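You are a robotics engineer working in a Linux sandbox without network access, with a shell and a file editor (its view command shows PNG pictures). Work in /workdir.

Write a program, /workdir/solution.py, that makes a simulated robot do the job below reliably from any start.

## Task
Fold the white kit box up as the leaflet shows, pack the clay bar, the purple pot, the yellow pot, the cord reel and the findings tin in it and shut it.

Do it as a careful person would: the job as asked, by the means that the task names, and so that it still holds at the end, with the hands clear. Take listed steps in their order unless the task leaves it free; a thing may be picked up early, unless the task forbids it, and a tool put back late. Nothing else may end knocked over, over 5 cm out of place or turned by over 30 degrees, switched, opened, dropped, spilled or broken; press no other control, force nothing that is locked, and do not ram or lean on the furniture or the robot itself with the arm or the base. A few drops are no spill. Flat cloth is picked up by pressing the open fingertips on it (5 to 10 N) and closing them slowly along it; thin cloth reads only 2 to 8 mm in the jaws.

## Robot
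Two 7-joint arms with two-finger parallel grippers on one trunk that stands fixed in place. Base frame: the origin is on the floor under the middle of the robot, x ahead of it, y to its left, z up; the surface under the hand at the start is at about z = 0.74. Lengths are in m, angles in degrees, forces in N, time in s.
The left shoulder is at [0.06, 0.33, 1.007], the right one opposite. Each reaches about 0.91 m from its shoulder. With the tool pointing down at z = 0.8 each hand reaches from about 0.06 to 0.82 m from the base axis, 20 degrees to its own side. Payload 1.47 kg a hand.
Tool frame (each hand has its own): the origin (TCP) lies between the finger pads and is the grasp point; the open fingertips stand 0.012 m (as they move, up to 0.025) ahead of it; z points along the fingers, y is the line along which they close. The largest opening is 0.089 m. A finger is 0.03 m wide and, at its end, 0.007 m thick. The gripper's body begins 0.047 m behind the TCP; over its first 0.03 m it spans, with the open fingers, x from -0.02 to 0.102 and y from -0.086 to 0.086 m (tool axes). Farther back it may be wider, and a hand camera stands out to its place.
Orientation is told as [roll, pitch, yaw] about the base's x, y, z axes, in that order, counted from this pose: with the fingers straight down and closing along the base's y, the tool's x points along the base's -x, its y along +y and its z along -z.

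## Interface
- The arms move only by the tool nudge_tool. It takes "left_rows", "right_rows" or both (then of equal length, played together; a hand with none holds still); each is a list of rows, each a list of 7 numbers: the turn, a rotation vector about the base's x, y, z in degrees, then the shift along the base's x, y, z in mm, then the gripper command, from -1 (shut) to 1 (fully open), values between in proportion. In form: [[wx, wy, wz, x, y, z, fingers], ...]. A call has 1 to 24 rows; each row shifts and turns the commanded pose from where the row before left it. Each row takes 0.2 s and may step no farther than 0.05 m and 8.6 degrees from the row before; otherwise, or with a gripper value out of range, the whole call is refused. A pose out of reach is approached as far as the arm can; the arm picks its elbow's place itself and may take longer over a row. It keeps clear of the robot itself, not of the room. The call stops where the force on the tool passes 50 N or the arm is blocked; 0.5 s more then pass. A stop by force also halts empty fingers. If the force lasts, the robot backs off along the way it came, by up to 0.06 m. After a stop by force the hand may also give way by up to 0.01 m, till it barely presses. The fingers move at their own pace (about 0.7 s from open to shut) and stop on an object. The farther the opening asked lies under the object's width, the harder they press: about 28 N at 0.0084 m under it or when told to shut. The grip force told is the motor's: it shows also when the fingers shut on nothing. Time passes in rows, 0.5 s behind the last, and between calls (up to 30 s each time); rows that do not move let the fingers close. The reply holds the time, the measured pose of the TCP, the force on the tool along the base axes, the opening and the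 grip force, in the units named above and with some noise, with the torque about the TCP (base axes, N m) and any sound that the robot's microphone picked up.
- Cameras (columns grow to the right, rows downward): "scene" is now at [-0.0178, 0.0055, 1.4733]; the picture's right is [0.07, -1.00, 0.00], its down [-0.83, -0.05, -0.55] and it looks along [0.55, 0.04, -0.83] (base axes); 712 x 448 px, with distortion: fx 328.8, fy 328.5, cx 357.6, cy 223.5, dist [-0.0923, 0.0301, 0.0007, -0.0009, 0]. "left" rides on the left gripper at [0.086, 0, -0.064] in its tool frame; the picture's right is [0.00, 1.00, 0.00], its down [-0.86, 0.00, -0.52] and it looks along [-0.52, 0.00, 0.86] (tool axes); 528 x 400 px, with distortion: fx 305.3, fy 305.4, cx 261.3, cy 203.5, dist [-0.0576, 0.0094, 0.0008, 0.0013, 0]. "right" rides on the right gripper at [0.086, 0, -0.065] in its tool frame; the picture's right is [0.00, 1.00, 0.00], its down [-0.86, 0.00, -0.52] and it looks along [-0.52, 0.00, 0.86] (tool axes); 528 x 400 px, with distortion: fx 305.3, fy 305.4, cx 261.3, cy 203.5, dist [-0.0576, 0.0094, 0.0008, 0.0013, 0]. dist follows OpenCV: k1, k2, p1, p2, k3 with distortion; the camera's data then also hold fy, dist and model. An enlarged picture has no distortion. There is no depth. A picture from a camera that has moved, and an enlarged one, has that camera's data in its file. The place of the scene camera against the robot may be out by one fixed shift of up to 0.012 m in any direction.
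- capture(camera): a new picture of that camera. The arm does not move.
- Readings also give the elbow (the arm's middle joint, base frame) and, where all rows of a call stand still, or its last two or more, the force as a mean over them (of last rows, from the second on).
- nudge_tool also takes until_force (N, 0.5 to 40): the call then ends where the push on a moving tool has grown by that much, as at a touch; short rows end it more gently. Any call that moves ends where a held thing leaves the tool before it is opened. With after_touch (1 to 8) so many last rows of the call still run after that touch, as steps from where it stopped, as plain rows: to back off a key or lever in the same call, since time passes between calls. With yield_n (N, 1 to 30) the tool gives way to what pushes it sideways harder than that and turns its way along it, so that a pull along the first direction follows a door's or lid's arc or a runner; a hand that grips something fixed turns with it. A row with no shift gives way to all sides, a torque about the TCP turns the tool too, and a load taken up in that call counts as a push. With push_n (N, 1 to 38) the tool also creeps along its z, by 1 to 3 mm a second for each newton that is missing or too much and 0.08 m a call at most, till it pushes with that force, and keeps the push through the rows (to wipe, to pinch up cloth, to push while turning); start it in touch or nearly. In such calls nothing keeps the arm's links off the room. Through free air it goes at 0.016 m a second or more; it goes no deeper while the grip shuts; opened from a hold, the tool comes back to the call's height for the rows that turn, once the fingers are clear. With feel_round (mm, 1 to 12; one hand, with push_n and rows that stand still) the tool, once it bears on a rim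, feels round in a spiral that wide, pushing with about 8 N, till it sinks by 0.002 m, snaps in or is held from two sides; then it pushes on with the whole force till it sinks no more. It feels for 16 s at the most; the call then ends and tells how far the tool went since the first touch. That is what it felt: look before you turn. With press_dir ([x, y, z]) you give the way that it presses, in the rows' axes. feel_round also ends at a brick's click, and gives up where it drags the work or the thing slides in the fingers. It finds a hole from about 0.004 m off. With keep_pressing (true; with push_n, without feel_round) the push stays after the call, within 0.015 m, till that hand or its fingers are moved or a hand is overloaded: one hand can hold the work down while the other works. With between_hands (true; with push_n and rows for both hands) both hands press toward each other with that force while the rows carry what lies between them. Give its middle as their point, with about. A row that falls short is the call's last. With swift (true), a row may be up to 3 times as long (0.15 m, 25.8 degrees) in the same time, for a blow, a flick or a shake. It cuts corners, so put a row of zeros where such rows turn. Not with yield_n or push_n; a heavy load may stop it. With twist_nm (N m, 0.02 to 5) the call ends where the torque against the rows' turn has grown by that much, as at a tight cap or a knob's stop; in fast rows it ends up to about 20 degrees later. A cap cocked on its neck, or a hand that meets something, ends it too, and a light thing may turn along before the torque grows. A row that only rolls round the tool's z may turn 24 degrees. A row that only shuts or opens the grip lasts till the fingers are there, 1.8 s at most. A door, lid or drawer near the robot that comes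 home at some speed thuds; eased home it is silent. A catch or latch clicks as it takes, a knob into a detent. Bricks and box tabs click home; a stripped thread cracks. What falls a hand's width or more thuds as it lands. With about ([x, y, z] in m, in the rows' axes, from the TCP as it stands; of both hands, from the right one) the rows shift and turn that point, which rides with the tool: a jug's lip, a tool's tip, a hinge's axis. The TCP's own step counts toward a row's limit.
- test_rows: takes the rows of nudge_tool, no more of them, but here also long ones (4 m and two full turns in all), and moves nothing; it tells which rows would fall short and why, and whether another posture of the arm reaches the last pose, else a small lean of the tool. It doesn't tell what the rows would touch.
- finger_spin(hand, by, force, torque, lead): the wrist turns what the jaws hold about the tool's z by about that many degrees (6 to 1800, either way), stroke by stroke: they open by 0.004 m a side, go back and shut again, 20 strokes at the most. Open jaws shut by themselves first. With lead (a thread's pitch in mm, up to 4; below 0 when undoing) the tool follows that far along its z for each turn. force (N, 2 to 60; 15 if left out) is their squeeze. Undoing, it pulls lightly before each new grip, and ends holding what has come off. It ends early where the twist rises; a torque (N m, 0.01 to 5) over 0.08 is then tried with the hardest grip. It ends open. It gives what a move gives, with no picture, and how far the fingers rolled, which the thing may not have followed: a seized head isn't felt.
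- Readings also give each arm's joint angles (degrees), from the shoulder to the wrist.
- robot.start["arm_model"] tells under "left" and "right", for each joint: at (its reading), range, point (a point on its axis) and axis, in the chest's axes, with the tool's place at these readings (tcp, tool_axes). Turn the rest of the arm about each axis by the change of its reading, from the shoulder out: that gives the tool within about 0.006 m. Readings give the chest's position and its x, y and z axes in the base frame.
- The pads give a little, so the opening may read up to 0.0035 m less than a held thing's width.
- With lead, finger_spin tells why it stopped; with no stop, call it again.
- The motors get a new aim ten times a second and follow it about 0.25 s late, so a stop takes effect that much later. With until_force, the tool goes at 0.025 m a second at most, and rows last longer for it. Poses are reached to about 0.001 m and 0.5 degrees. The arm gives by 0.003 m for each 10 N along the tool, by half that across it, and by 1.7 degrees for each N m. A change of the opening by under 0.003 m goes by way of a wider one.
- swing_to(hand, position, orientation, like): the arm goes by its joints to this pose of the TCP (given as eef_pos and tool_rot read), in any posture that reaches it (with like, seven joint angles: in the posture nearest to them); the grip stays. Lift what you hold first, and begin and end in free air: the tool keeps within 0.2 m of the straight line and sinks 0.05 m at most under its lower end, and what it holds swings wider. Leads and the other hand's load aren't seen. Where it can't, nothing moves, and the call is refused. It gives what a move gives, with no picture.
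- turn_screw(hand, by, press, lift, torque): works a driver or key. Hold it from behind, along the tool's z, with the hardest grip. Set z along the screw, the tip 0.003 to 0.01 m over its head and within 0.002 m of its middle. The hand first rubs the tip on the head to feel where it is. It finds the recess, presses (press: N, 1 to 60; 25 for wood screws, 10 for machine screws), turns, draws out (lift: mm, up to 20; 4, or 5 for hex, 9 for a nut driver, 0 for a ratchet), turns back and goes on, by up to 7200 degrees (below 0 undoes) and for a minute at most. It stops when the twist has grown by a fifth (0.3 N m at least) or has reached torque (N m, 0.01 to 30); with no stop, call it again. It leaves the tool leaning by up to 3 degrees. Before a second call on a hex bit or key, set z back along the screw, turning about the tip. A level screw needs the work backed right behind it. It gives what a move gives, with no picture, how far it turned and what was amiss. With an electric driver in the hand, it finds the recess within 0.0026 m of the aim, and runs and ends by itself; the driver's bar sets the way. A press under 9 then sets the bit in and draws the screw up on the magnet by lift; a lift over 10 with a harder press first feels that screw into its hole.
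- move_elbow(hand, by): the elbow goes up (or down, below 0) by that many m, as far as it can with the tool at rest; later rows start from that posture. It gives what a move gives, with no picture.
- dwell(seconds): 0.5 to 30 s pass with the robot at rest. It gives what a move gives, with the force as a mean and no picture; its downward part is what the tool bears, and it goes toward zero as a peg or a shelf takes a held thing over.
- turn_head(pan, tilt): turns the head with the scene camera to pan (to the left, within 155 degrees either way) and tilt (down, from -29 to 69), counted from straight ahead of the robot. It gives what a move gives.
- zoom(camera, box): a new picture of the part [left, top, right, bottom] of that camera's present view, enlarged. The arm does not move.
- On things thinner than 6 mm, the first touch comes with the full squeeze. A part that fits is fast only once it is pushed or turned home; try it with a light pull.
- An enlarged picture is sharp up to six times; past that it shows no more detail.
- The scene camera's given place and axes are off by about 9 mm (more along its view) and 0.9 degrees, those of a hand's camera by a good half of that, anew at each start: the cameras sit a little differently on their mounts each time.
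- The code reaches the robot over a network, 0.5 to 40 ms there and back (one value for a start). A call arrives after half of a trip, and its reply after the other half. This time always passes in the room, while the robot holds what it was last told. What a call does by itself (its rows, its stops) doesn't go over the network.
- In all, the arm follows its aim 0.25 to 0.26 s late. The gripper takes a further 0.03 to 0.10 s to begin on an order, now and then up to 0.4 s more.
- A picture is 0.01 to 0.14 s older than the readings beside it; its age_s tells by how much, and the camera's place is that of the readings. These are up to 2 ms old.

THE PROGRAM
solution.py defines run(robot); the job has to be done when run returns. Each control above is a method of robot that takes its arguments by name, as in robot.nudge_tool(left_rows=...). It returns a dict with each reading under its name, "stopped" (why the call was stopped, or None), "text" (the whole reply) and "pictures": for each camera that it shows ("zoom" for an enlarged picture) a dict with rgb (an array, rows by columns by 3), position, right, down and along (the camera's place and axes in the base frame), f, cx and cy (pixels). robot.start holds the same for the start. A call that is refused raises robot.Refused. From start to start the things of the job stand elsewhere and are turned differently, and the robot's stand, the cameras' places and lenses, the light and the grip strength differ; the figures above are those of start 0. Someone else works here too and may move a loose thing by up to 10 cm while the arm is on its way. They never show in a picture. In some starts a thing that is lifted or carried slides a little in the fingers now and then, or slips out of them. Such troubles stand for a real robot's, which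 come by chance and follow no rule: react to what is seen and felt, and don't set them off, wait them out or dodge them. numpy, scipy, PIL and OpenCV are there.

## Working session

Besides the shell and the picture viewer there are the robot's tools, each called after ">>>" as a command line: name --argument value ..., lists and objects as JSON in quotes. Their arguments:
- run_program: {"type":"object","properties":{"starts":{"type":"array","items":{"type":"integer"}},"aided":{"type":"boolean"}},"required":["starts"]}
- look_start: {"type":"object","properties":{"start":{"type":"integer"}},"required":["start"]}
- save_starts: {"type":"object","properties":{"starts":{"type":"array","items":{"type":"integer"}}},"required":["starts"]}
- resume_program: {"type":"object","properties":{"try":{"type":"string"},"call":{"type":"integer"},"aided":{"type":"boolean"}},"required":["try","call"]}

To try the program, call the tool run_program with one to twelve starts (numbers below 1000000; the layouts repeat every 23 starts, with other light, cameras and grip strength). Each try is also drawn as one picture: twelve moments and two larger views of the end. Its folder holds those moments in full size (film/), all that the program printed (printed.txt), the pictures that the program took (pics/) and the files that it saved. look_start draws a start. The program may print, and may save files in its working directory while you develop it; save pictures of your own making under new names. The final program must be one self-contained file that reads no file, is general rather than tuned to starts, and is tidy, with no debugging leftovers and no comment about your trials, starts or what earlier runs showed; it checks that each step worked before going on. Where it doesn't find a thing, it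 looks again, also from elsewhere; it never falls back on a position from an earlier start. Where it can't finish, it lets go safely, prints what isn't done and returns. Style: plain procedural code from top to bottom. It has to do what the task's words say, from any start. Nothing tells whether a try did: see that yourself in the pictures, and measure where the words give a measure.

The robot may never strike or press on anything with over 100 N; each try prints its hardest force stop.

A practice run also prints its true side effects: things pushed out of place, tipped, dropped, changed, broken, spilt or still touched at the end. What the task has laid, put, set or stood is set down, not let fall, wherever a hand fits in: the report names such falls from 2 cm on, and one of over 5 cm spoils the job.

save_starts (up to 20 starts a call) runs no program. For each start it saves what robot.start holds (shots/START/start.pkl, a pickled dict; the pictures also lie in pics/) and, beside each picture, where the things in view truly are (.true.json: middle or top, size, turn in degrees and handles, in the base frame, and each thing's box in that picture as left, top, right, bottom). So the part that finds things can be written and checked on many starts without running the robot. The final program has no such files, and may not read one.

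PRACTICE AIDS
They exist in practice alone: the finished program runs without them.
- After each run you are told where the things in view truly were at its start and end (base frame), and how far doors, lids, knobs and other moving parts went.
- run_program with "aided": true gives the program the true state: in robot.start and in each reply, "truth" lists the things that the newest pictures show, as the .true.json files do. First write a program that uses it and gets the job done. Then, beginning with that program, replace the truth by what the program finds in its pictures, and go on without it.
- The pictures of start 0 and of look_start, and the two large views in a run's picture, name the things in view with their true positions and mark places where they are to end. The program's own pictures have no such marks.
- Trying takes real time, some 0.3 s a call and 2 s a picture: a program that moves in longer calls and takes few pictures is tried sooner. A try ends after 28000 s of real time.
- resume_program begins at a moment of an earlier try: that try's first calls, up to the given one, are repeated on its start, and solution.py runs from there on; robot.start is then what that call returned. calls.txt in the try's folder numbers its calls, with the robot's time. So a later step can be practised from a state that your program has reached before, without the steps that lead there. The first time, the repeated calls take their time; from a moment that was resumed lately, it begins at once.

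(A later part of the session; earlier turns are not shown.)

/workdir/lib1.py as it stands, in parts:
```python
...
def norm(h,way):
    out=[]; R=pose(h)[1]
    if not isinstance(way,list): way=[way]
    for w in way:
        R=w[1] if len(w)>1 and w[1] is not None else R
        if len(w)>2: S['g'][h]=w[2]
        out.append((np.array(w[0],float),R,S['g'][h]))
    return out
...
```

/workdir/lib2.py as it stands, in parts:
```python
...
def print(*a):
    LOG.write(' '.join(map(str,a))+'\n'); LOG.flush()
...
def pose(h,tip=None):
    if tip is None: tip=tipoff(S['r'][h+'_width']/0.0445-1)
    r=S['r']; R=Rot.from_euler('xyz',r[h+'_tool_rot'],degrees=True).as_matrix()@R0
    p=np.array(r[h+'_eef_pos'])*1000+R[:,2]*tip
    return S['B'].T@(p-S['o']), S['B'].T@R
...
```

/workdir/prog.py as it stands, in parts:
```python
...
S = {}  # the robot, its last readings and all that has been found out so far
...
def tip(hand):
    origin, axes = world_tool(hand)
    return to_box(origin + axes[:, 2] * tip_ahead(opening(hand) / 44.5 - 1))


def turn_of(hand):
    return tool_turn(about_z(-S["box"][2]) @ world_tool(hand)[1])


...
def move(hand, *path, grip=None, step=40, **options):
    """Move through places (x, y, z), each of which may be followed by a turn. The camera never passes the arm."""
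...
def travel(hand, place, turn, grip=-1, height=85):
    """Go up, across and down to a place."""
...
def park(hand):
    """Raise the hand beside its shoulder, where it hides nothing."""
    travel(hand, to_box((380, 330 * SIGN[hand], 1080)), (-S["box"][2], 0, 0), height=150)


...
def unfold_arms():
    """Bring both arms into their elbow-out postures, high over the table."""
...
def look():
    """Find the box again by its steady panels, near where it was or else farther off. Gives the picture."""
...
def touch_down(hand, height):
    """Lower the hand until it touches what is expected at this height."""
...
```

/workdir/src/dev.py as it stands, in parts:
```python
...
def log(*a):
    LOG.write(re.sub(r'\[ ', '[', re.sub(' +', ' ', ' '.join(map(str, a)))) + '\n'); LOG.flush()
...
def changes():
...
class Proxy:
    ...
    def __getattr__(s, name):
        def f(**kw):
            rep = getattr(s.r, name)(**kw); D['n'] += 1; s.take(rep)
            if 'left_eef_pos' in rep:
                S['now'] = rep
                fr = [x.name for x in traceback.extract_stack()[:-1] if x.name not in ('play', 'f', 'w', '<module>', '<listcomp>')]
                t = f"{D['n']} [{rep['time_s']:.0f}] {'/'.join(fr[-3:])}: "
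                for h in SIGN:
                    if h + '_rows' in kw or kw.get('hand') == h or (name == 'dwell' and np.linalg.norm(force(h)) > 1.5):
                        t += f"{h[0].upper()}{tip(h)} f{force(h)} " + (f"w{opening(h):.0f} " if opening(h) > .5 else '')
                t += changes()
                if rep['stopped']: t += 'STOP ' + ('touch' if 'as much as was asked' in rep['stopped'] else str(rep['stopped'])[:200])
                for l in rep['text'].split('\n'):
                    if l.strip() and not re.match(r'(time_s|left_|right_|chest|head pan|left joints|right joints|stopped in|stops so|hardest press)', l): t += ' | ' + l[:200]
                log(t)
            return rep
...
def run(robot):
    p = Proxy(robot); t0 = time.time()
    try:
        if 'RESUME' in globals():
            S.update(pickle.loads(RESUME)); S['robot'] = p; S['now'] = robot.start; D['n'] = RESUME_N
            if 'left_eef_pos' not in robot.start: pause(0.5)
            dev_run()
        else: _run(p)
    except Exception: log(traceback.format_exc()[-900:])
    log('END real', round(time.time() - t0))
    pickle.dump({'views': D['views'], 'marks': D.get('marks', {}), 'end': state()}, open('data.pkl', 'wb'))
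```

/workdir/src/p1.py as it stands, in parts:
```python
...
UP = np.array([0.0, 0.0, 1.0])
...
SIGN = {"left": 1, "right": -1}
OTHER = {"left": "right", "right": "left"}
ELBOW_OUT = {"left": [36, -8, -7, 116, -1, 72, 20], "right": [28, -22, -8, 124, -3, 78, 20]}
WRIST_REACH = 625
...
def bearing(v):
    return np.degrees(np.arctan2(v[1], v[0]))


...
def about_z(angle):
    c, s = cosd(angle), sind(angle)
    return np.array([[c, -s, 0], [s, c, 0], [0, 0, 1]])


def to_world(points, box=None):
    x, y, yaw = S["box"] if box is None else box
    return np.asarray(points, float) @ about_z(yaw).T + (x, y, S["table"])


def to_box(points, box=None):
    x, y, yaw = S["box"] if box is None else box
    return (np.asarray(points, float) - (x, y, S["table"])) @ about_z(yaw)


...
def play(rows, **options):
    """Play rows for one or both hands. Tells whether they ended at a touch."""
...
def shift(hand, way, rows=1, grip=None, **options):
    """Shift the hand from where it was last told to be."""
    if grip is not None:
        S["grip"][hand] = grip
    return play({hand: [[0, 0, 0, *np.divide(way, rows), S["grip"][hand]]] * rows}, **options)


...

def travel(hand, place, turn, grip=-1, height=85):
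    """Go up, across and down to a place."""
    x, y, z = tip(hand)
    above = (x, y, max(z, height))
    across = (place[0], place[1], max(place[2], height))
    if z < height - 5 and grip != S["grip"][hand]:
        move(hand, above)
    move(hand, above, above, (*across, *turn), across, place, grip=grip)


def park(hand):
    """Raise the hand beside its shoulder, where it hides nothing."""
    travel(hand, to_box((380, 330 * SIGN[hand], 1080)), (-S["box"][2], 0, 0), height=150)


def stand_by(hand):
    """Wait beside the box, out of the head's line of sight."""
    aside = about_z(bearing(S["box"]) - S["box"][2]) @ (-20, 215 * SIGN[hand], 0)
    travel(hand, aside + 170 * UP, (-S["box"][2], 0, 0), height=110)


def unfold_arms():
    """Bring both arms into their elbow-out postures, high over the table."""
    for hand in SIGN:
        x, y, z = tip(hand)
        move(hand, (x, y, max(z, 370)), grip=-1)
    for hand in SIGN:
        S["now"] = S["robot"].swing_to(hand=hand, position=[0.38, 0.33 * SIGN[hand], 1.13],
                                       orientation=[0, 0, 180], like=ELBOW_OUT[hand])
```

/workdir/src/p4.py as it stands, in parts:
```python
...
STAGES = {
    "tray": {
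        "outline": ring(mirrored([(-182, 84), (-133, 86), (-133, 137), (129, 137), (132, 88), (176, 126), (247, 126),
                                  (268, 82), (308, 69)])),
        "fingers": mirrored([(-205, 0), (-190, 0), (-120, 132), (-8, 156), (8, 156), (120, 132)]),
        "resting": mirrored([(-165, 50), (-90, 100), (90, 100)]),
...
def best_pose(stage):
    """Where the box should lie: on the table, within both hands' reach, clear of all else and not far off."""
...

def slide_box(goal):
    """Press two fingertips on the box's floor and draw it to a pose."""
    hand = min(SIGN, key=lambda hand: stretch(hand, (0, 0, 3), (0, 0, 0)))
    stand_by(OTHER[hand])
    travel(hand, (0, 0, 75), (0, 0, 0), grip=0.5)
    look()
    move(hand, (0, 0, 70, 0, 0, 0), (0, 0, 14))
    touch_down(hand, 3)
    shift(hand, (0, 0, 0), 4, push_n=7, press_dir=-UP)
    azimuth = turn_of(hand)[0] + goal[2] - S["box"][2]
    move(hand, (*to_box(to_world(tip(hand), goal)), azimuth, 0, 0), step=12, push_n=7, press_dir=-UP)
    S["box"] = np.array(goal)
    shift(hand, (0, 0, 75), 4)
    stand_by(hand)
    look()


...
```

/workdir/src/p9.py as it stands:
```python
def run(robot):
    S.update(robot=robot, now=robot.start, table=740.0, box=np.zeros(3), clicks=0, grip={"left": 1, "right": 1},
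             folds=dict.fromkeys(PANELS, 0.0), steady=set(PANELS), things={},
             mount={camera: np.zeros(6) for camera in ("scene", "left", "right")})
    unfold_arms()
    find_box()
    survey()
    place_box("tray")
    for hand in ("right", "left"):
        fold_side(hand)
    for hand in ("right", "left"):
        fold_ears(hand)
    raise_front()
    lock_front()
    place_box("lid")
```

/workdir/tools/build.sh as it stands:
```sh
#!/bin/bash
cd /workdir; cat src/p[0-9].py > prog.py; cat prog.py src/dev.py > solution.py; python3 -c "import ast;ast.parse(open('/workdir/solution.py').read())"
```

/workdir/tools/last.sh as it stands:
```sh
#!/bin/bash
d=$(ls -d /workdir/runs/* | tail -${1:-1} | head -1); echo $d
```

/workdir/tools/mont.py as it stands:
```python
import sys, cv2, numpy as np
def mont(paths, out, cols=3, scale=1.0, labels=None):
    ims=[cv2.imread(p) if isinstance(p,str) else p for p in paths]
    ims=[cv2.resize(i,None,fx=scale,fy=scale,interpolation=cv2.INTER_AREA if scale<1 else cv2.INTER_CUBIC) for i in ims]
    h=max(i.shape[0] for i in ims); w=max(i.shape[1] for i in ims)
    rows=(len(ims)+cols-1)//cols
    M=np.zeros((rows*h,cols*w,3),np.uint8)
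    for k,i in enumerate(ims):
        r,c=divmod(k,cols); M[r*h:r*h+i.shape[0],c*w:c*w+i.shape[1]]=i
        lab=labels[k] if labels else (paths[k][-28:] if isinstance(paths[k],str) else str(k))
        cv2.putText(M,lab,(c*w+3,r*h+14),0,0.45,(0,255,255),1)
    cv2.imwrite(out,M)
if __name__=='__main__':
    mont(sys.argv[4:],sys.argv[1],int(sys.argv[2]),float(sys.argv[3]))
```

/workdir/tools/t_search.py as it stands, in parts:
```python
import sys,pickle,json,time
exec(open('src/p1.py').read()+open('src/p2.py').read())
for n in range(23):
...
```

>>> run_program --starts '[1,9]' --aided true

```text
start 1: the program ran to its end; ended at 63 s after 33 calls; force stops 0; side effects: none; picture: runs/046_start1/film.png
truly, at the start (base frame, m): white kit box middle [0.452, 0.022, 0.741], turned -93.0 degrees; clay bar middle [0.616, -0.189, 0.751], turned 156.0 degrees; white kit box inside top [0.453, 0.022, 0.743], turned -93.0 degrees; purple pot middle [0.814, -0.069, 0.752], turned 102.0 degrees; yellow pot middle [0.819, -0.151, 0.752], turned -52.0 degrees; cord reel middle [0.519, -0.214, 0.752], turned 44.0 degrees; findings tin middle [0.431, -0.196, 0.75], turned 174.0 degrees; white kit box left side middle [0.457, 0.136, 0.741], turned to 0.0 degrees (shut 90.0, open 0.0); white kit box left front ear middle [0.355, 0.141, 0.741], turned to -0.0 degrees (shut 90.0, open 0.0); white kit box left back ear middle [0.558, 0.13, 0.741], turned to 0.0 degrees (shut 90.0, open 0.0); white kit box front wall middle [0.35, 0.027, 0.741], turned to -0.0 degrees (shut 90.0, open 0.0); white kit box back wall middle [0.553, 0.017, 0.741], turned to -0.0 degrees (shut 90.0, open 0.0); white kit box wall top middle [0.323, 0.029, 0.741], turned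 to -0.0 degrees (shut 90.0, open 0.0); white kit box inner wall middle [0.295, 0.03, 0.741], turned to 0.0 degrees (shut 90.0, open 0.0); white kit box right side middle [0.446, -0.091, 0.741], turned to 0.0 degrees (shut 90.0, open 0.0); leaflet middle [0.61, -0.359, 0.873], turned -180.0 degrees
truly, at the end (base frame, m): white kit box middle [0.452, 0.022, 0.741], turned -93.0 degrees; clay bar middle [0.616, -0.189, 0.751], turned 156.0 degrees; white kit box inside top [0.453, 0.022, 0.743], turned -93.0 degrees; purple pot middle [0.814, -0.069, 0.752], turned 102.0 degrees; yellow pot middle [0.819, -0.151, 0.752], turned -52.0 degrees; cord reel middle [0.519, -0.214, 0.752], turned 44.0 degrees; findings tin middle [0.431, -0.196, 0.75], turned 174.0 degrees; white kit box right side middle [0.446, -0.091, 0.742], turned to 0.0 degrees (shut 90.0, open 0.0); white kit box right front ear middle [0.344, -0.086, 0.742], turned to -0.0 degrees (shut 90.0, open 0.0); white kit box right back ear middle [0.546, -0.096, 0.742], turned to 0.0 degrees (shut 90.0, open 0.0); leaflet middle [0.61, -0.359, 0.873], turned -180.0 degrees; white kit box front wall middle [0.351, 0.027, 0.741], turned to -0.0 degrees (shut 90.0, open 0.0); white kit box back wall middle [0.553, 0.017, 0.742], turned to 0.0 degrees (shut 90.0, open 0.0); white kit box wall top middle [0.323, 0.029, 0.741], turned to -0.0 degrees (shut 90.0, open 0.0); white kit box right lid wing middle [0.647, -0.091, 0.742], turned to 0.0 degrees (shut 90.0, open 0.0); white kit box inner wall middle [0.295, 0.03, 0.741], turned to -0.0 degrees (shut 90.0, open 0.0)
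truly, parts that move: white kit box left side turns from 90 (shut) to 0 (open) degrees: 0 at the start, 0 to 0 on the way, 0 at the end; white kit box left front ear turns from 90 (shut) to 0 (open) degrees: -0 at the start, -0 to -0 on the way, -0 at the end; white kit box left back ear turns from 90 (shut) to 0 (open) degrees: 0 at the start, 0 to 0 on the way, 0 at the end; white kit box front wall turns from 90 (shut) to 0 (open) degrees: -0 at the start, -0 to -0 on the way, -0 at the end; white kit box back wall turns from 90 (shut) to 0 (open) degrees: -0 at the start, -0 to -0 on the way, 0 at the end; white kit box wall top turns from 90 (shut) to 0 (open) degrees: -0 at the start, -0 to -0 on the way, -0 at the end; white kit box inner wall turns from 90 (shut) to 0 (open) degrees: 0 at the start, 0 to 0 on the way, -0 at the end; white kit box right side turns from 90 (shut) to 0 (open) degrees: 0 at the start, 0 to 0 on the way, 0 at the end

start 9: the program ran to its end; ended at 144 s after 80 calls; force stops 0; side effects: none; picture: runs/046_start9/film.png
truly, at the start (base frame, m): white kit box middle [0.583, 0.093, 0.741], turned -25.0 degrees; clay bar middle [0.729, -0.109, 0.751], turned 162.0 degrees; white kit box inside top [0.584, 0.094, 0.743], turned -25.0 degrees; purple pot middle [0.824, 0.213, 0.752], turned 65.0 degrees; yellow pot middle [0.782, 0.054, 0.752], turned 51.0 degrees; cord reel middle [0.581, -0.285, 0.752], turned 38.0 degrees; findings tin middle [0.608, -0.172, 0.75], turned 53.0 degrees; white kit box left side middle [0.48, 0.14, 0.741], turned to 0.0 degrees (shut 90.0, open 0.0); white kit box inner wall middle [0.517, -0.05, 0.741], turned to -0.0 degrees (shut 90.0, open 0.0); white kit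 box left front ear middle [0.437, 0.047, 0.741], turned to -0.0 degrees (shut 90.0, open 0.0); white kit box wall top middle [0.529, -0.025, 0.741], turned to -0.0 degrees (shut 90.0, open 0.0); white kit box left back ear middle [0.522, 0.232, 0.741], turned to 0.0 degrees (shut 90.0, open 0.0); white kit box front wall middle [0.541, 0.001, 0.741], turned to -0.0 degrees (shut 90.0, open 0.0); white kit box back wall middle [0.625, 0.184, 0.741], turned to -0.0 degrees (shut 90.0, open 0.0); white kit box right front ear middle [0.643, -0.048, 0.741], turned to -0.0 degrees (shut 90.0, open 0.0); white kit box left lid wing middle [0.573, 0.318, 0.741], turned to 0.0 degrees (shut 90.0, open 0.0)
truly, at the end (base frame, m): white kit box middle [0.488, 0.018, 0.741], turned -43.0 degrees; clay bar middle [0.729, -0.109, 0.751], turned 162.0 degrees; white kit box inside top [0.489, 0.019, 0.743], turned -43.0 degrees; purple pot middle [0.824, 0.213, 0.752], turned 65.0 degrees; yellow pot middle [0.782, 0.054, 0.752], turned 51.0 degrees; cord reel middle [0.581, -0.285, 0.752], turned 38.0 degrees; findings tin middle [0.608, -0.172, 0.75], turned 53.0 degrees; white kit box right front ear middle [0.501, -0.135, 0.742], turned to 0.0 degrees (shut 90.0, open 0.0); white kit box left back ear middle [0.473, 0.169, 0.742], turned to 0.3 degrees (shut 90.0, open 0.0); white kit box left lid wing middle [0.548, 0.235, 0.742], turned to 0.1 degrees (shut 90.0, open 0.0); white kit box left side middle [0.404, 0.095, 0.742], turned to 0.3 degrees (shut 90.0, open 0.0); white kit box inner wall middle [0.381, -0.097, 0.742], turned to 0.0 degrees (shut 90.0, open 0.0); white kit box wall top middle [0.4, -0.077, 0.742], turned to 0.0 degrees (shut 90.0, open 0.0);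 white kit box front wall middle [0.419, -0.056, 0.742], turned to 0.0 degrees (shut 90.0, open 0.0); white kit box right side middle [0.571, -0.06, 0.742], turned to 0.2 degrees (shut 90.0, open 0.0); white kit box back wall middle [0.556, 0.092, 0.742], turned to 0.0 degrees (shut 90.0, open 0.0)
truly, parts that move: white kit box left side turns from 90 (shut) to 0 (open) degrees: 0 at the start, 0 to 0.3 on the way, 0.3 at the end; white kit box inner wall turns from 90 (shut) to 0 (open) degrees: -0 at the start, -0 to -0 on the way, 0 at the end; white kit box left front ear turns from 90 (shut) to 0 (open) degrees: -0 at the start, -0 to -0 on the way, 0 at the end; white kit box wall top turns from 90 (shut) to 0 (open) degrees: -0 at the start, -0 to -0 on the way, 0 at the end; white kit box left back ear turns from 90 (shut) to 0 (open) degrees: 0 at the start, 0 to 0.3 on the way, 0.3 at the end; white kit box front wall turns from 90 (shut) to 0 (open) degrees: -0 at the start, -0 to 0.1 on the way, 0 at the end; white kit box back wall turns from 90 (shut) to 0 (open) degrees: -0 at the start, -0 to -0 on the way, 0 at the end; white kit box right front ear turns from 90 (shut) to 0 (open) degrees: -0 at the start, -0 to -0 on the way, 0 at the end
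```

```bash
cd /workdir; for d in runs/046_*; do echo == $d; sed -n '/calibrate/,$p' $d/log.txt | cut -c1-180| tail -48; done; tail -8 runs/046_start1/log.txt
```

```text
== runs/046_start1
== runs/046_start9
53 [105] stand_by/travel/move: L[-2.1 1.3 110.2] f[-0.1 0.2 -0.5] w67 
54 [107] stand_by/travel/move: L[82.8 200.5 170.6] f[0.2 -0.8 0.7] 
 fit_box 0.06 err[-44.6 -19.4 -20.4]
 search_box 0.56 [517.3 36.4 53.2]
 search_box 0.58 [517.3 34.4 53.2]
 fit_box 1.00 err[1. 0.7 -0.1]
57 [111] stand_by/travel/move: R[-174.6 -126.3 169.2] f[0.3 -0.6 0.1] off[-1 0 0 0] 
58 [114] slide_box/travel/move: L[1.8 -0.7 75.8] f[-0.3 -0.1 0.3] w67 
 fit_box 0.99 err[0.5 0.4 -0.1]
60 [115] place_box/slide_box/move: L[-1.7 -0.3 14.3] f[0.1 -0.6 1.8] w67 
61 [117] slide_box/touch_down/shift: L[-1.3 -0.5 5.1] f[-0.7 -0.6 0.3] w67 STOP touch
62 [119] place_box/slide_box/shift: L[-1.6 -1.1 4.7] f[-0.4 -0.2 8.2] w68 
63 [120] place_box/slide_box/move: L[-44.4 20.6 4.7] f[1.6 -1.4 5. ] w68 off[-23 10 -4 0] 
64 [122] place_box/slide_box/shift: L[-3. 0.4 74.5] f[-0.8 -1. -0.1] w67 off[24 -2 20 0] 
65 [123] stand_by/travel/move: L[-3.3 0.1 111.9] f[0.2 -0.8 0.8] w67 
66 [125] stand_by/travel/move: L[82.8 200.4 168.9] f[-0.2 0.6 -0.3] 
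 fit_box 0.07 err[-24.7 -9.8 -18. ]
 search_box 0.55 [493.3 24.4 47.2]
 search_box 0.60 [495.3 22.4 48.2]
 fit_box 0.99 err[0.5 -0.2 -0.5]
69 [129] stand_by/travel/move: R[-167. -136.1 169.4] f[-0.6 -0.5 -0.9] off[0 0 0 0] 
70 [132] slide_box/travel/move: L[-0.9 -1.1 74.8] f[-0.1 0.1 0.1] w67 
 fit_box 0.99 err[0.2 -0.5 -0.5]
72 [133] place_box/slide_box/move: L[2.9 0.9 14.8] f[-0.5 -0.5 0.6] w67 
73 [136] slide_box/touch_down/shift: L[1.7 -0.1 5.1] f[-0.9 -0.2 0.9] w67 STOP touch
74 [138] place_box/slide_box/shift: L[1.8 -1.2 4.7] f[0.4 0.3 6.6] w68 
75 [139] place_box/slide_box/move: L[-18.6 7.3 4.8] f[1.8 -1.5 7.7] w68 off[-7 3 -1 0] 
76 [140] place_box/slide_box/shift: L[-0.1 0.9 74.8] f[-0.6 -0.4 -0.1] w67 off[16 -2 18 0] 
77 [141] stand_by/travel/move: L[0. 0.6 110. ] f[-0.3 -0.3 0.4] w67 
78 [143] stand_by/travel/move: L[81.9 199.4 168.9] f[-0.1 0. -0.2] 
 fit_box 0.06 err[-11. -6.4 -17.7]
 search_box 0.59 [489.3 20.4 47.2]
 search_box 0.61 [489.3 18.4 47.2]
 fit_box 1.00 err[0.3 0.1 0. ]
Traceback (most recent call last):
 File "solution.py", line 1085, in run
 else: _run(p)
 ~~~~^^^
 File "solution.py", line 989, in run
 place_box("tray")
 ~~~~~~~~~^^^^^^^^
 File "solution.py", line 1058, in w
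 r = g(*a, **k)
 File "solution.py", line 798, in place_box
 raise RuntimeError("the box did not slide into reach")
RuntimeError: the box did not slide into reach

END real 131
 ~~~~^^^^^^^^^^^^^^^^^^^^^^^^^^^^^^^^^^^^^^^^^^^^^^^^^^^^^^^^^^^^^^^^
 File "solution.py", line 182, in move
 return play({hand: rows}, **options)
 File "solution.py", line 143, in play
 raise RuntimeError(reply["stopped"])
RuntimeError: stopped in row 11 (right hand): the arm was blocked (forearm on something outside); the commanded pose is now the measured one

END real 42
```

```bash
cd /workdir; grep -v search_box runs/046_start1/log.txt | head -30 | cut -c1-220; ls runs/046_start1/film; python3 tools/mont.py view/a.png 3 0.6 $(ls runs/046_start1/film/* | tail -6)
```

```text
1 [2] run/unfold_arms/move: L[453. 95. 369.4] f[-0.4 -0.4 -0.3] off[452 22 -3 0] 
2 [3] run/unfold_arms/move: R[458. -370.4 369.7] f[0.2 -0.8 -0.9] 
3 [7] run/run/unfold_arms: L[380.2 330.1 366.2] f[0.2 -0.4 -0.3] 
4 [11] run/run/unfold_arms: R[380.2 -330. 366.3] f[-0.6 0.5 0.1] 
5 [12] run/run/find_box: 
7 [18] run/run/find_box: off[-34 10 1 0] 
10 [22] find_box/travel/move: L[-69.3 -5.2 209.2] f[0.7 -0.1 -0.2] w89 
11 [23] run/find_box/pause: 
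13 [26] find_box/travel/move: L[90.1 8.5 210.5] f[-0.3 -0.3 -0.6] w89 
14 [26] run/find_box/pause: 
16 [32] find_box/travel/move: L[14.7 -29.4 212.1] f[0.3 -0.4 0.5] w89 
17 [33] find_box/travel/move: L[11.3 -30.9 211.2] f[-0. 0.5 -0.3] w89 
18 [34] run/find_box/pause: 
20 [38] find_box/travel/move: L[-1.7 0.4 24.7] f[-0. 0.5 -0.4] 
21 [41] run/find_box/shift: L[-0.8 -0.6 3.3] f[0.1 -0.1 0.6] STOP touch
22 [45] park/travel/move: L[-125.6 312.5 341.4] f[0. 0. 0.1] 
23 [49] find_box/travel/move: R[-69.2 -6.2 209.8] f[-0.5 0.7 0.8] w89 
24 [50] run/find_box/pause: 
26 [52] find_box/travel/move: R[88.6 10. 208.4] f[-0.4 -0. -0.6] w89 
27 [53] run/find_box/pause: 
29 [58] find_box/travel/move: R[9.9 26.6 211.5] f[0.5 -0.2 -0.6] w89 
30 [60] find_box/travel/move: R[6.7 27.7 211.5] f[-0.4 -0.4 0. ] w89 
31 [61] run/find_box/pause: 
33 [63] park/travel/move: R[-41.4 -181.2 283.7] f[0.5 0.1 -0.1] STOP stopped in row 11 (right hand): the arm was blocked (forearm on something outside); the commanded pose is now the measured one | the right forearm lean
5, in run
 else: _run(p)
 ~~~~^^^
 File "solution.py", line 987, in run
 find_box()
 ~~~~~~~~^^
00_0s.png
01_7s.png
02_12s.png
03_18s.png
04_18s.png
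05_25s.png
06_32s.png
07_38s.png
08_45s.png
09_52s.png
10_59s.png
11_63s.png
```

View /workdir/view/a.png

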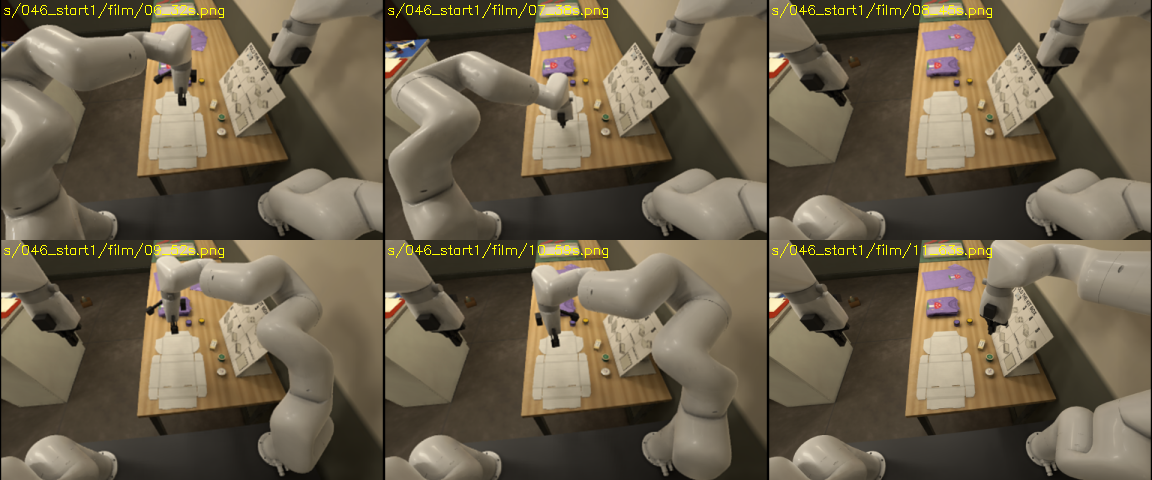

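```bash
cd /workdir; grep "^33 " runs/046_start1/log.txt | cut -c200-; cat prog.py > solution.py; cat >> solution.py <<'EOF'

def run(robot):
    S.update(robot=robot, now=robot.start, table=740.0, box=np.zeros(3), clicks=0, grip={"left": 1, "right": 1})
    f=open('log.txt','w')
    def e(t,h='right'): print(t,(np.array(S['now'][h+'_elbow'])*1000).round(),np.round(S['now'][h+'_joint angles']),file=f,flush=True)
    unfold_arms(); e('park'); e('L','left')
    for p,az in (((450,0,210),0),((450,0,210),90),((450,0,210),0),((450,0,210),-80),((450,0,210),0),((450,0,60),0),((450,0,60),90),((300,0,60),90),((300,0,60),0),((450,-200,170),0),((650,-150,60),0),((330,-180,60),0),((330,-180,60),80),((450,-200,170),0)):
        travel('right',p,(az,0,0)); e(f'{p} {az}')
    S['now']=robot.move_elbow(hand='right',by=0.05); e('up'); print(S['now']['text'][-200:],file=f)
    park('right'); e('park')
    S['now']=robot.move_elbow(hand='right',by=0.05); e('up')
    for p,az in (((450,0,210),0),((450,0,210),-90),((450,0,210),80),((450,200,170),0)):
        travel('left',p,(az,0,0)); e(f'{p} {az}','left')
    park('left'); e('park','left')
EOF
```

```text
he right forearm leant on something, up to 38 N
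```

>>> run_program --starts '[1]' --aided true

```text
start 1: the program ran to its end; ended at 79 s after 27 calls; force stops 0; side effects: none; picture: runs/047_start1/film.png
truly, at the start (base frame, m): white kit box middle [0.452, 0.022, 0.741], turned -93.0 degrees; clay bar middle [0.616, -0.189, 0.751], turned 156.0 degrees; white kit box inside top [0.453, 0.022, 0.743], turned -93.0 degrees; purple pot middle [0.814, -0.069, 0.752], turned 102.0 degrees; yellow pot middle [0.819, -0.151, 0.752], turned -52.0 degrees; cord reel middle [0.519, -0.214, 0.752], turned 44.0 degrees; findings tin middle [0.431, -0.196, 0.75], turned 174.0 degrees; white kit box left side middle [0.457, 0.136, 0.741], turned to 0.0 degrees (shut 90.0, open 0.0); white kit box left front ear middle [0.355, 0.141, 0.741], turned to -0.0 degrees (shut 90.0, open 0.0); white kit box left back ear middle [0.558, 0.13, 0.741], turned to 0.0 degrees (shut 90.0, open 0.0); white kit box front wall middle [0.35, 0.027, 0.741], turned to -0.0 degrees (shut 90.0, open 0.0); white kit box back wall middle [0.553, 0.017, 0.741], turned to -0.0 degrees (shut 90.0, open 0.0); white kit box wall top middle [0.323, 0.029, 0.741], turned to -0.0 degrees (shut 90.0, open 0.0); white kit box inner wall middle [0.295, 0.03, 0.741], turned to 0.0 degrees (shut 90.0, open 0.0); white kit box right side middle [0.446, -0.091, 0.741], turned to 0.0 degrees (shut 90.0, open 0.0); leaflet middle [0.61, -0.359, 0.873], turned -180.0 degrees
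truly, at the end (base frame, m): white kit box middle [0.452, 0.022, 0.741], turned -93.0 degrees; clay bar middle [0.616, -0.189, 0.751], turned 156.0 degrees; white kit box inside top [0.453, 0.022, 0.743], turned -93.0 degrees; purple pot middle [0.814, -0.069, 0.752], turned 102.0 degrees; yellow pot middle [0.819, -0.151, 0.752], turned -52.0 degrees; cord reel middle [0.519, -0.214, 0.752], turned 44.0 degrees; findings tin middle [0.431, -0.196, 0.75], turned 174.0 degrees; leaflet middle [0.61, -0.359, 0.873], turned -180.0 degrees; white kit box left front ear middle [0.355, 0.141, 0.741], turned to -0.0 degrees (shut 90.0, open 0.0); white kit box left side middle [0.457, 0.136, 0.741], turned to 0.0 degrees (shut 90.0, open 0.0); white kit box right front ear middle [0.343, -0.086, 0.741], turned to -0.0 degrees (shut 90.0, open 0.0); white kit box right side middle [0.446, -0.091, 0.741], turned to 0.0 degrees (shut 90.0, open 0.0)
truly, parts that move: white kit box left side turns from 90 (shut) to 0 (open) degrees: 0 at the start, 0 to 0 on the way, 0 at the end; white kit box left front ear turns from 90 (shut) to 0 (open) degrees: -0 at the start, -0 to -0 on the way, -0 at the end; white kit box left back ear turns from 90 (shut) to 0 (open) degrees: 0 at the start, 0 to 0 on the way, 0 at the end; white kit box front wall turns from 90 (shut) to 0 (open) degrees: -0 at the start, -0 to -0 on the way, -0 at the end; white kit box back wall turns from 90 (shut) to 0 (open) degrees: -0 at the start, -0 to -0 on the way, -0 at the end; white kit box wall top turns from 90 (shut) to 0 (open) degrees: -0 at the start, -0 to -0 on the way, -0 at the end; white kit box inner wall turns from 90 (shut) to 0 (open) degrees: 0 at the start, 0 to 0 on the way,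 0 at the end; white kit box right side turns from 90 (shut) to 0 (open) degrees: 0 at the start, 0 to 0 on the way, 0 at the end
```

```bash
cd /workdir; cat $(tools/last.sh)/log.txt
```

```text
park [ -34. -369. 1291.] [ 17. -30. -11. 117.  -6.  92.   6.]
L [ -37.  365. 1290.] [ 14. -30. -10. 117.  -5.  92.   5.]
(450, 0, 210) 0 [ 137. -276. 1290.] [ 29.   8.  12. 106.  -2.  66.  42.]
(450, 0, 210) 90 [ 136. -278. 1292.] [ 23.   8.  18. 107.  -2.  66. -48.]
(450, 0, 210) 0 [ 134. -276. 1291.] [ 28.   8.  13. 107.  -2.  66.  42.]
(450, 0, 210) -80 [ 133. -277. 1290.] [ 32.   8.   9. 107.  -1.  66. 121.]
(450, 0, 210) 0 [ 136. -279. 1290.] [ 28.   8.  13. 106.  -2.  66.  42.]
(450, 0, 60) 0 [ 179. -247. 1266.] [ 31.  19.   9. 118.  -4.  43.  43.]
(450, 0, 60) 90 [ 191. -263. 1267.] [ 20.  20.  21. 118. -10.  44. -42.]
(300, 0, 60) 90 [ 102. -283. 1299.] [ 24.   3.  29. 141.  -2.  37. -34.]
(300, 0, 60) 0 [ 102. -283. 1299.] [ 24.   2.  30. 140.  -2.  37.  56.]
(450, -200, 170) 0 [  61. -321. 1304.] [  8.  -9.  10. 133.   2.  56.  17.]
(650, -150, 60) 0 [ 274. -279. 1208.] [11. 38.  8. 88. -6. 54. 20.]
(330, -180, 60) 0 [  23. -326. 1300.] [ 15. -16.  15. 160.   7.  37.  24.]
(330, -180, 60) 80 [  34. -345. 1302.] [ 29. -16.   0. 160.   1.  36. -51.]
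(450, -200, 170) 0 [  68. -324. 1302.] [ 13.  -9.   5. 132.   1.  57.  18.]
up [  68. -324. 1302.] [ 13.  -9.   5. 132.   1.  57.  18.]
8]
right hand out of reach, approached as far as the arm can: row 1
chest position: [-0.0001, 0.0001, 1.007]
chest axes: [[1.0, 0.0, 0.0], [0.0, 1.0, 0.0], [0.0, 0.0, 1.0]]
head pan, tilt: [0.9, 51.9]
park [ -43. -345. 1288.] [  7. -30.  -5. 122.  -3.  88.   3.]
up [ -43. -345. 1288.] [  7. -30.  -5. 122.  -3.  88.   3.]
(450, 0, 210) 0 [ 134.  278. 1291.] [ 26.   8.  14. 107.  -2.  66.  42.]
(450, 0, 210) -90 [ 133.  279. 1292.] [ 22.   8.  20. 107.  -3.  65. -47.]
(450, 0, 210) 80 [ 136.  275. 1292.] [ 30.   8.  10. 106.  -2.  66. 121.]
(450, 200, 170) 0 [  68.  330. 1306.] [ 20.  -9.  -1. 132.  -0.  57.  18.]
park [ -44.  368. 1284.] [ 16. -32. -11. 123.  -6.  88.   6.]
```

```bash
cd /workdir; cat prog.py > solution.py; cat >> solution.py <<'EOF'

def run(robot):
    S.update(robot=robot, now=robot.dwell(seconds=0.5), table=740.0, box=np.zeros(3), clicks=0, grip={"left": 1, "right": 1})
    f=open('log.txt','w')
    def e(t,h='right'): print(t,tip(h).round(),turn_of(h).round(),(np.array(S['now'][h+'_elbow'])*1000).round(),np.round(S['now'][h+'_joint angles']),file=f,flush=True)
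    e('start'); e('L','left'); p=tip('right')
    for k in range(1,7):
        move('right',(*(p+(np.array((380,-330,340))-p)*k/10),-90+9*k,0,0),grip=-1); e(k)
EOF
grep -n . runs/046_start1/calls.txt | tail -4
```

```text
30:30 59.6 s nudge_tool
31:31 60.7 s dwell
32:32 60.7 s capture
33:33 63.3 s nudge_tool
```

>>> resume_program --try "046_start1" --call 32

```text
start 1: the program crashed; ended at 68 s after 7 calls; force stops 0; side effects: none; picture: runs/048_start1/film.png
truly, at the start (base frame, m): white kit box middle [0.452, 0.022, 0.741], turned -93.0 degrees; clay bar middle [0.616, -0.189, 0.751], turned 156.0 degrees; white kit box inside top [0.453, 0.022, 0.743], turned -93.0 degrees; purple pot middle [0.814, -0.069, 0.752], turned 102.0 degrees; yellow pot middle [0.819, -0.151, 0.752], turned -52.0 degrees; cord reel middle [0.519, -0.214, 0.752], turned 44.0 degrees; findings tin middle [0.431, -0.196, 0.75], turned 174.0 degrees; white kit box left side middle [0.457, 0.136, 0.741], turned to 0.0 degrees (shut 90.0, open 0.0); white kit box left front ear middle [0.355, 0.141, 0.741], turned to -0.0 degrees (shut 90.0, open 0.0); white kit box left back ear middle [0.558, 0.13, 0.741], turned to 0.0 degrees (shut 90.0, open 0.0); white kit box front wall middle [0.35, 0.027, 0.741], turned to -0.0 degrees (shut 90.0, open 0.0); white kit box back wall middle [0.553, 0.017, 0.741], turned to -0.0 degrees (shut 90.0, open 0.0); white kit box wall top middle [0.323, 0.029, 0.741], turned to -0.0 degrees (shut 90.0, open 0.0); white kit box inner wall middle [0.295, 0.03, 0.741], turned to 0.0 degrees (shut 90.0, open 0.0); white kit box right side middle [0.446, -0.091, 0.741], turned to 0.0 degrees (shut 90.0, open 0.0); leaflet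 middle [0.61, -0.359, 0.873], turned -180.0 degrees
truly, at the end (base frame, m): white kit box middle [0.452, 0.022, 0.741], turned -93.0 degrees; clay bar middle [0.616, -0.189, 0.751], turned 156.0 degrees; white kit box inside top [0.453, 0.022, 0.743], turned -93.0 degrees; purple pot middle [0.814, -0.069, 0.752], turned 102.0 degrees; yellow pot middle [0.819, -0.151, 0.752], turned -52.0 degrees; cord reel middle [0.519, -0.214, 0.752], turned 44.0 degrees; findings tin middle [0.431, -0.196, 0.75], turned 174.0 degrees; white kit box right side middle [0.446, -0.092, 0.742], turned to 0.0 degrees (shut 90.0, open 0.0); white kit box right front ear middle [0.344, -0.086, 0.742], turned to -0.0 degrees (shut 90.0, open 0.0); white kit box right back ear middle [0.546, -0.097, 0.742], turned to 0.0 degrees (shut 90.0, open 0.0); leaflet middle [0.61, -0.359, 0.873], turned -180.0 degrees; white kit box front wall middle [0.351, 0.027, 0.741], turned to -0.0 degrees (shut 90.0, open 0.0); white kit box back wall middle [0.553, 0.017, 0.742], turned to 0.0 degrees (shut 90.0, open 0.0); white kit box wall top middle [0.323, 0.029, 0.741], turned to -0.0 degrees (shut 90.0, open 0.0); white kit box right lid wing middle [0.646, -0.091, 0.742], turned to 0.0 degrees (shut 90.0, open 0.0); white kit box inner wall middle [0.295, 0.03, 0.741], turned to -0.0 degrees (shut 90.0, open 0.0)
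truly, parts that move: white kit box left side turns from 90 (shut) to 0 (open) degrees: 0 at the start, 0 to 0 on the way, 0 at the end; white kit box left front ear turns from 90 (shut) to 0 (open) degrees: -0 at the start, -0 to -0 on the way, -0 at the end; white kit box left back ear turns from 90 (shut) to 0 (open) degrees: 0 at the start, 0 to 0 on the way, 0 at the end; white kit box front wall turns from 90 (shut) to 0 (open) degrees: -0 at the start, -0 to -0 on the way, -0 at the end; white kit box back wall turns from 90 (shut) to 0 (open) degrees: -0 at the start, -0 to -0 on the way, 0 at the end; white kit box wall top turns from 90 (shut) to 0 (open) degrees: -0 at the start, -0 to -0 on the way, -0 at the end; white kit box inner wall turns from 90 (shut) to 0 (open) degrees: 0 at the start, 0 to 0 on the way, -0 at the end; white kit box right side turns from 90 (shut) to 0 (open) degrees: 0 at the start, 0 to 0 on the way, 0 at the end
Traceback (most recent call last):
  File "solution.py", line 1004, in run
    move('right',(*(p+(np.array((380,-330,340))-p)*k/10),-90+9*k,0,0),grip=-1); e(k)
    ~~~~^^^^^^^^^^^^^^^^^^^^^^^^^^^^^^^^^^^^^^^^^^^^^^^^^^^^^^^^^^^^^^^^^^^^^^
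  File "solution.py", line 182, in move
    return play({hand: rows}, **options)
  File "solution.py", line 143, in play
    raise RuntimeError(reply["stopped"])
RuntimeError: stopped in row 2 (right hand): the arm was blocked (forearm on something outside); the commanded pose is now the measured one
```

```bash
cd /workdir; cat $(tools/last.sh)/log.txt
```

```text
start [494.  37. 212.] [-90.  -0.   0.] [ 151. -208. 1266.] [ 62.  21. -27.  93.  10.  69. 124.]
L [382. 330. 341.] [-0. -0. -0.] [ -27.  413. 1279.] [ 34. -33. -24. 121. -13.  90.  14.]
1 [483.   2. 224.] [-81.  -0.   0.] [ 138. -241. 1282.] [ 62.  14. -27.  98.   6.  70. 115.]
2 [473. -39. 238.] [-72.   0.  -0.] [ 120. -275. 1293.] [ 60.   6. -27. 105.   3.  70. 105.]
3 [458. -72. 250.] [-63.  -0.  -0.] [  99. -305. 1300.] [ 60.  -1. -27. 110.  -0.  71.  96.]
4 [ 447. -110.  263.] [-54.  -0.   0.] [  86. -334. 1303.] [ 58.  -7. -27. 114.  -4.  73.  87.]
5 [ 438. -147.  276.] [-45.   0.  -0.] [  68. -362. 1301.] [ 57. -13. -28. 117.  -6.  75.  76.]
```

```bash
cd /workdir; python3 - <<'EOF'
s=open('src/p1.py').read()
s=s.replace('''ELBOW_OUT = {"left": [36, -8, -7, 116, -1, 72, 20], "right": [28, -22, -8, 124, -3, 78, 20]}''','''ELBOW_UP = [0, -20, 10, 115, 0, 85, 10]''')
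a=s.index('def travel');
s=s[:a]+'''def travel(hand, place, turn, grip=-1, height=85):
    """Go up, across and down to a place. An elbow that has wandered sideways is first brought back."""
    x, y, z = tip(hand)
    above = (x, y, max(z, height))
    across = (place[0], place[1], max(place[2], height))
    joints = np.array(S["now"][hand + "_joint angles"])
    wandered = abs(joints[0] - joints[2]) > 32
    if z < height - 5 and (wandered or grip != S["grip"][hand]):
        move(hand, above)
    if wandered:
        joints[[0, 2]] = (joints[0] + joints[2]) / 2
        S["now"] = S["robot"].swing_to(hand=hand, position=S["now"][hand + "_eef_pos"],
                                       orientation=S["now"][hand + "_tool_rot"], like=joints.tolist())
    move(hand, above, above, (*across, *turn), across, place, grip=grip)


def park(hand):
    """Raise the hand in front of its shoulder, where it hides nothing."""
    y = 300 if hand == "left" else min(S["box"][1], 0) - 300
    travel(hand, to_box((430, y, 1080)), (-S["box"][2], 0, 0), height=150)


def stand_by(hand):
    """Wait beside the box, out of the head's line of sight."""
    aside = about_z(bearing(S["box"]) - S["box"][2]) @ (0, 215 * SIGN[hand], 0)
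    travel(hand, aside + 170 * UP, (-S["box"][2], 0, 0), height=110)


def raise_arms():
    """Bring both arms high over the table, with their elbows up."""
    for hand, s in SIGN.items():
        x, y, z = tip(hand)
        move(hand, (x, y, z + 20), (max(x, 430), s * min(s * y, 290), 370), grip=-1)
    for hand, s in SIGN.items():
        S["now"] = S["robot"].swing_to(hand=hand, position=[0.43, 0.3 * s, 1.12], orientation=[0, 0, 180],
                                       like=ELBOW_UP)
'''
open('src/p1.py','w').write(s)
s=open('src/p9.py').read().replace('unfold_arms','raise_arms'); open('src/p9.py','w').write(s)
s=open('src/p4.py').read()
a=s.index('def slide_box')
s=s[:a]+'''def slide_card(goal):
    """Press a fingertip on two opposite corners of the flat card's floor and draw it to a pose."""
    end = 1 if S["box"][2] > bearing(S["box"]) else -1
    for hand, s in SIGN.items():
        travel(hand, (58 * end * s, 76 * s, 16), (0, 0, 0))
        touch_down(hand, 3)
    look()
    if max(np.linalg.norm(tip(hand)[:2] - (58 * end * s, 76 * s)) for hand, s in SIGN.items()) > 12:
        raise RuntimeError("the box has moved")
    count = int(np.linalg.norm((goal - S["box"]) * (1, 1, 2)) / 10) + 2
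    poses = np.linspace(S["box"], goal, count + 1)
    rows = {}
    for hand in SIGN:
        path = to_box([to_world(tip(hand), pose) for pose in poses])
        rows[hand] = [[0, 0, 0, 0, 0, 0, -1]] * 4
        rows[hand] += [[0, 0, (goal[2] - S["box"][2]) / count, *way, -1] for way in np.diff(path, axis=0)]
    play(rows, push_n=8, press_dir=-UP)
    play({hand: [[0, 0, 0, 0, 0, 20, -1]] * 3 for hand in SIGN})


def slide_tray(goal):
    """Take the tray by its front wall and draw it to a pose."""
    travel("right", (-73, 0, 75), (90, 0, 0), grip=-0.2)
    look()
    move("right", (-73, 0, 70, 90, 0, 0), (-73, 0, 25), step=15)
    shift("right", (0, 0, 0), grip=-0.85)
    azimuth, *lean = turn_of("right")
    move("right", (*to_box(to_world(tip("right"), goal)), azimuth + goal[2] - S["box"][2], *lean), step=15)
    shift("right", (0, 0, 0), grip=-0.2)
    shift("right", (0, 0, 60), 3)


def place_box(stage, slide):
    goal = best_pose(STAGES[stage])
    for _ in range(3):
        if np.linalg.norm((goal - S["box"]) * (1, 1, 3)) < 9:
            return
        slide(goal)
        S["box"] = goal.copy()
        for hand in SIGN:
            stand_by(hand)
        look()
    if np.linalg.norm((goal - S["box"]) * (1, 1, 3)) > 25:
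        raise RuntimeError("the box did not slide into reach")
'''
open('src/p4.py','w').write(s)
s=open('src/p9.py').read().replace('place_box("tray")','place_box("tray", slide_card)').replace('place_box("lid")','place_box("lid", slide_tray)'); open('src/p9.py','w').write(s)
s=open('src/dev.py').read()
s=s.replace('''                t += changes()
''','''                t += changes()
                ey = rep['right_elbow'][1] * 1000; D['ey'] = min(D.get('ey', 0), ey)
                if ey < -345 and ('right_rows' in kw or kw.get('hand') == 'right'): t += f"ELBOW{ey:.0f} J{rep['right_joint angles'][:3]} "
''').replace("log('END real', round(time.time() - t0))","log('END real', round(time.time() - t0), 'elbow', D.get('ey'))")
open('src/dev.py','w').write(s)
EOF
tools/build.sh; cat > tools/sm.sh <<'EOF'
#!/bin/bash
# summary of the last batch of runs
cd /workdir; n=$(ls runs | tail -1 | cut -d_ -f1); n=${2:-$n}
for d in runs/${n}_*; do echo == $d; grep -E "${1:-calibrate|>>|measure_fold|Error|ELBOW|END|STOP stopped|leant|heard}" $d/log.txt | sed -e 's/| stops so far.*//' | cut -c1-${W:-170}; done
EOF
chmod +x tools/sm.sh
```

```text
(no output)
```

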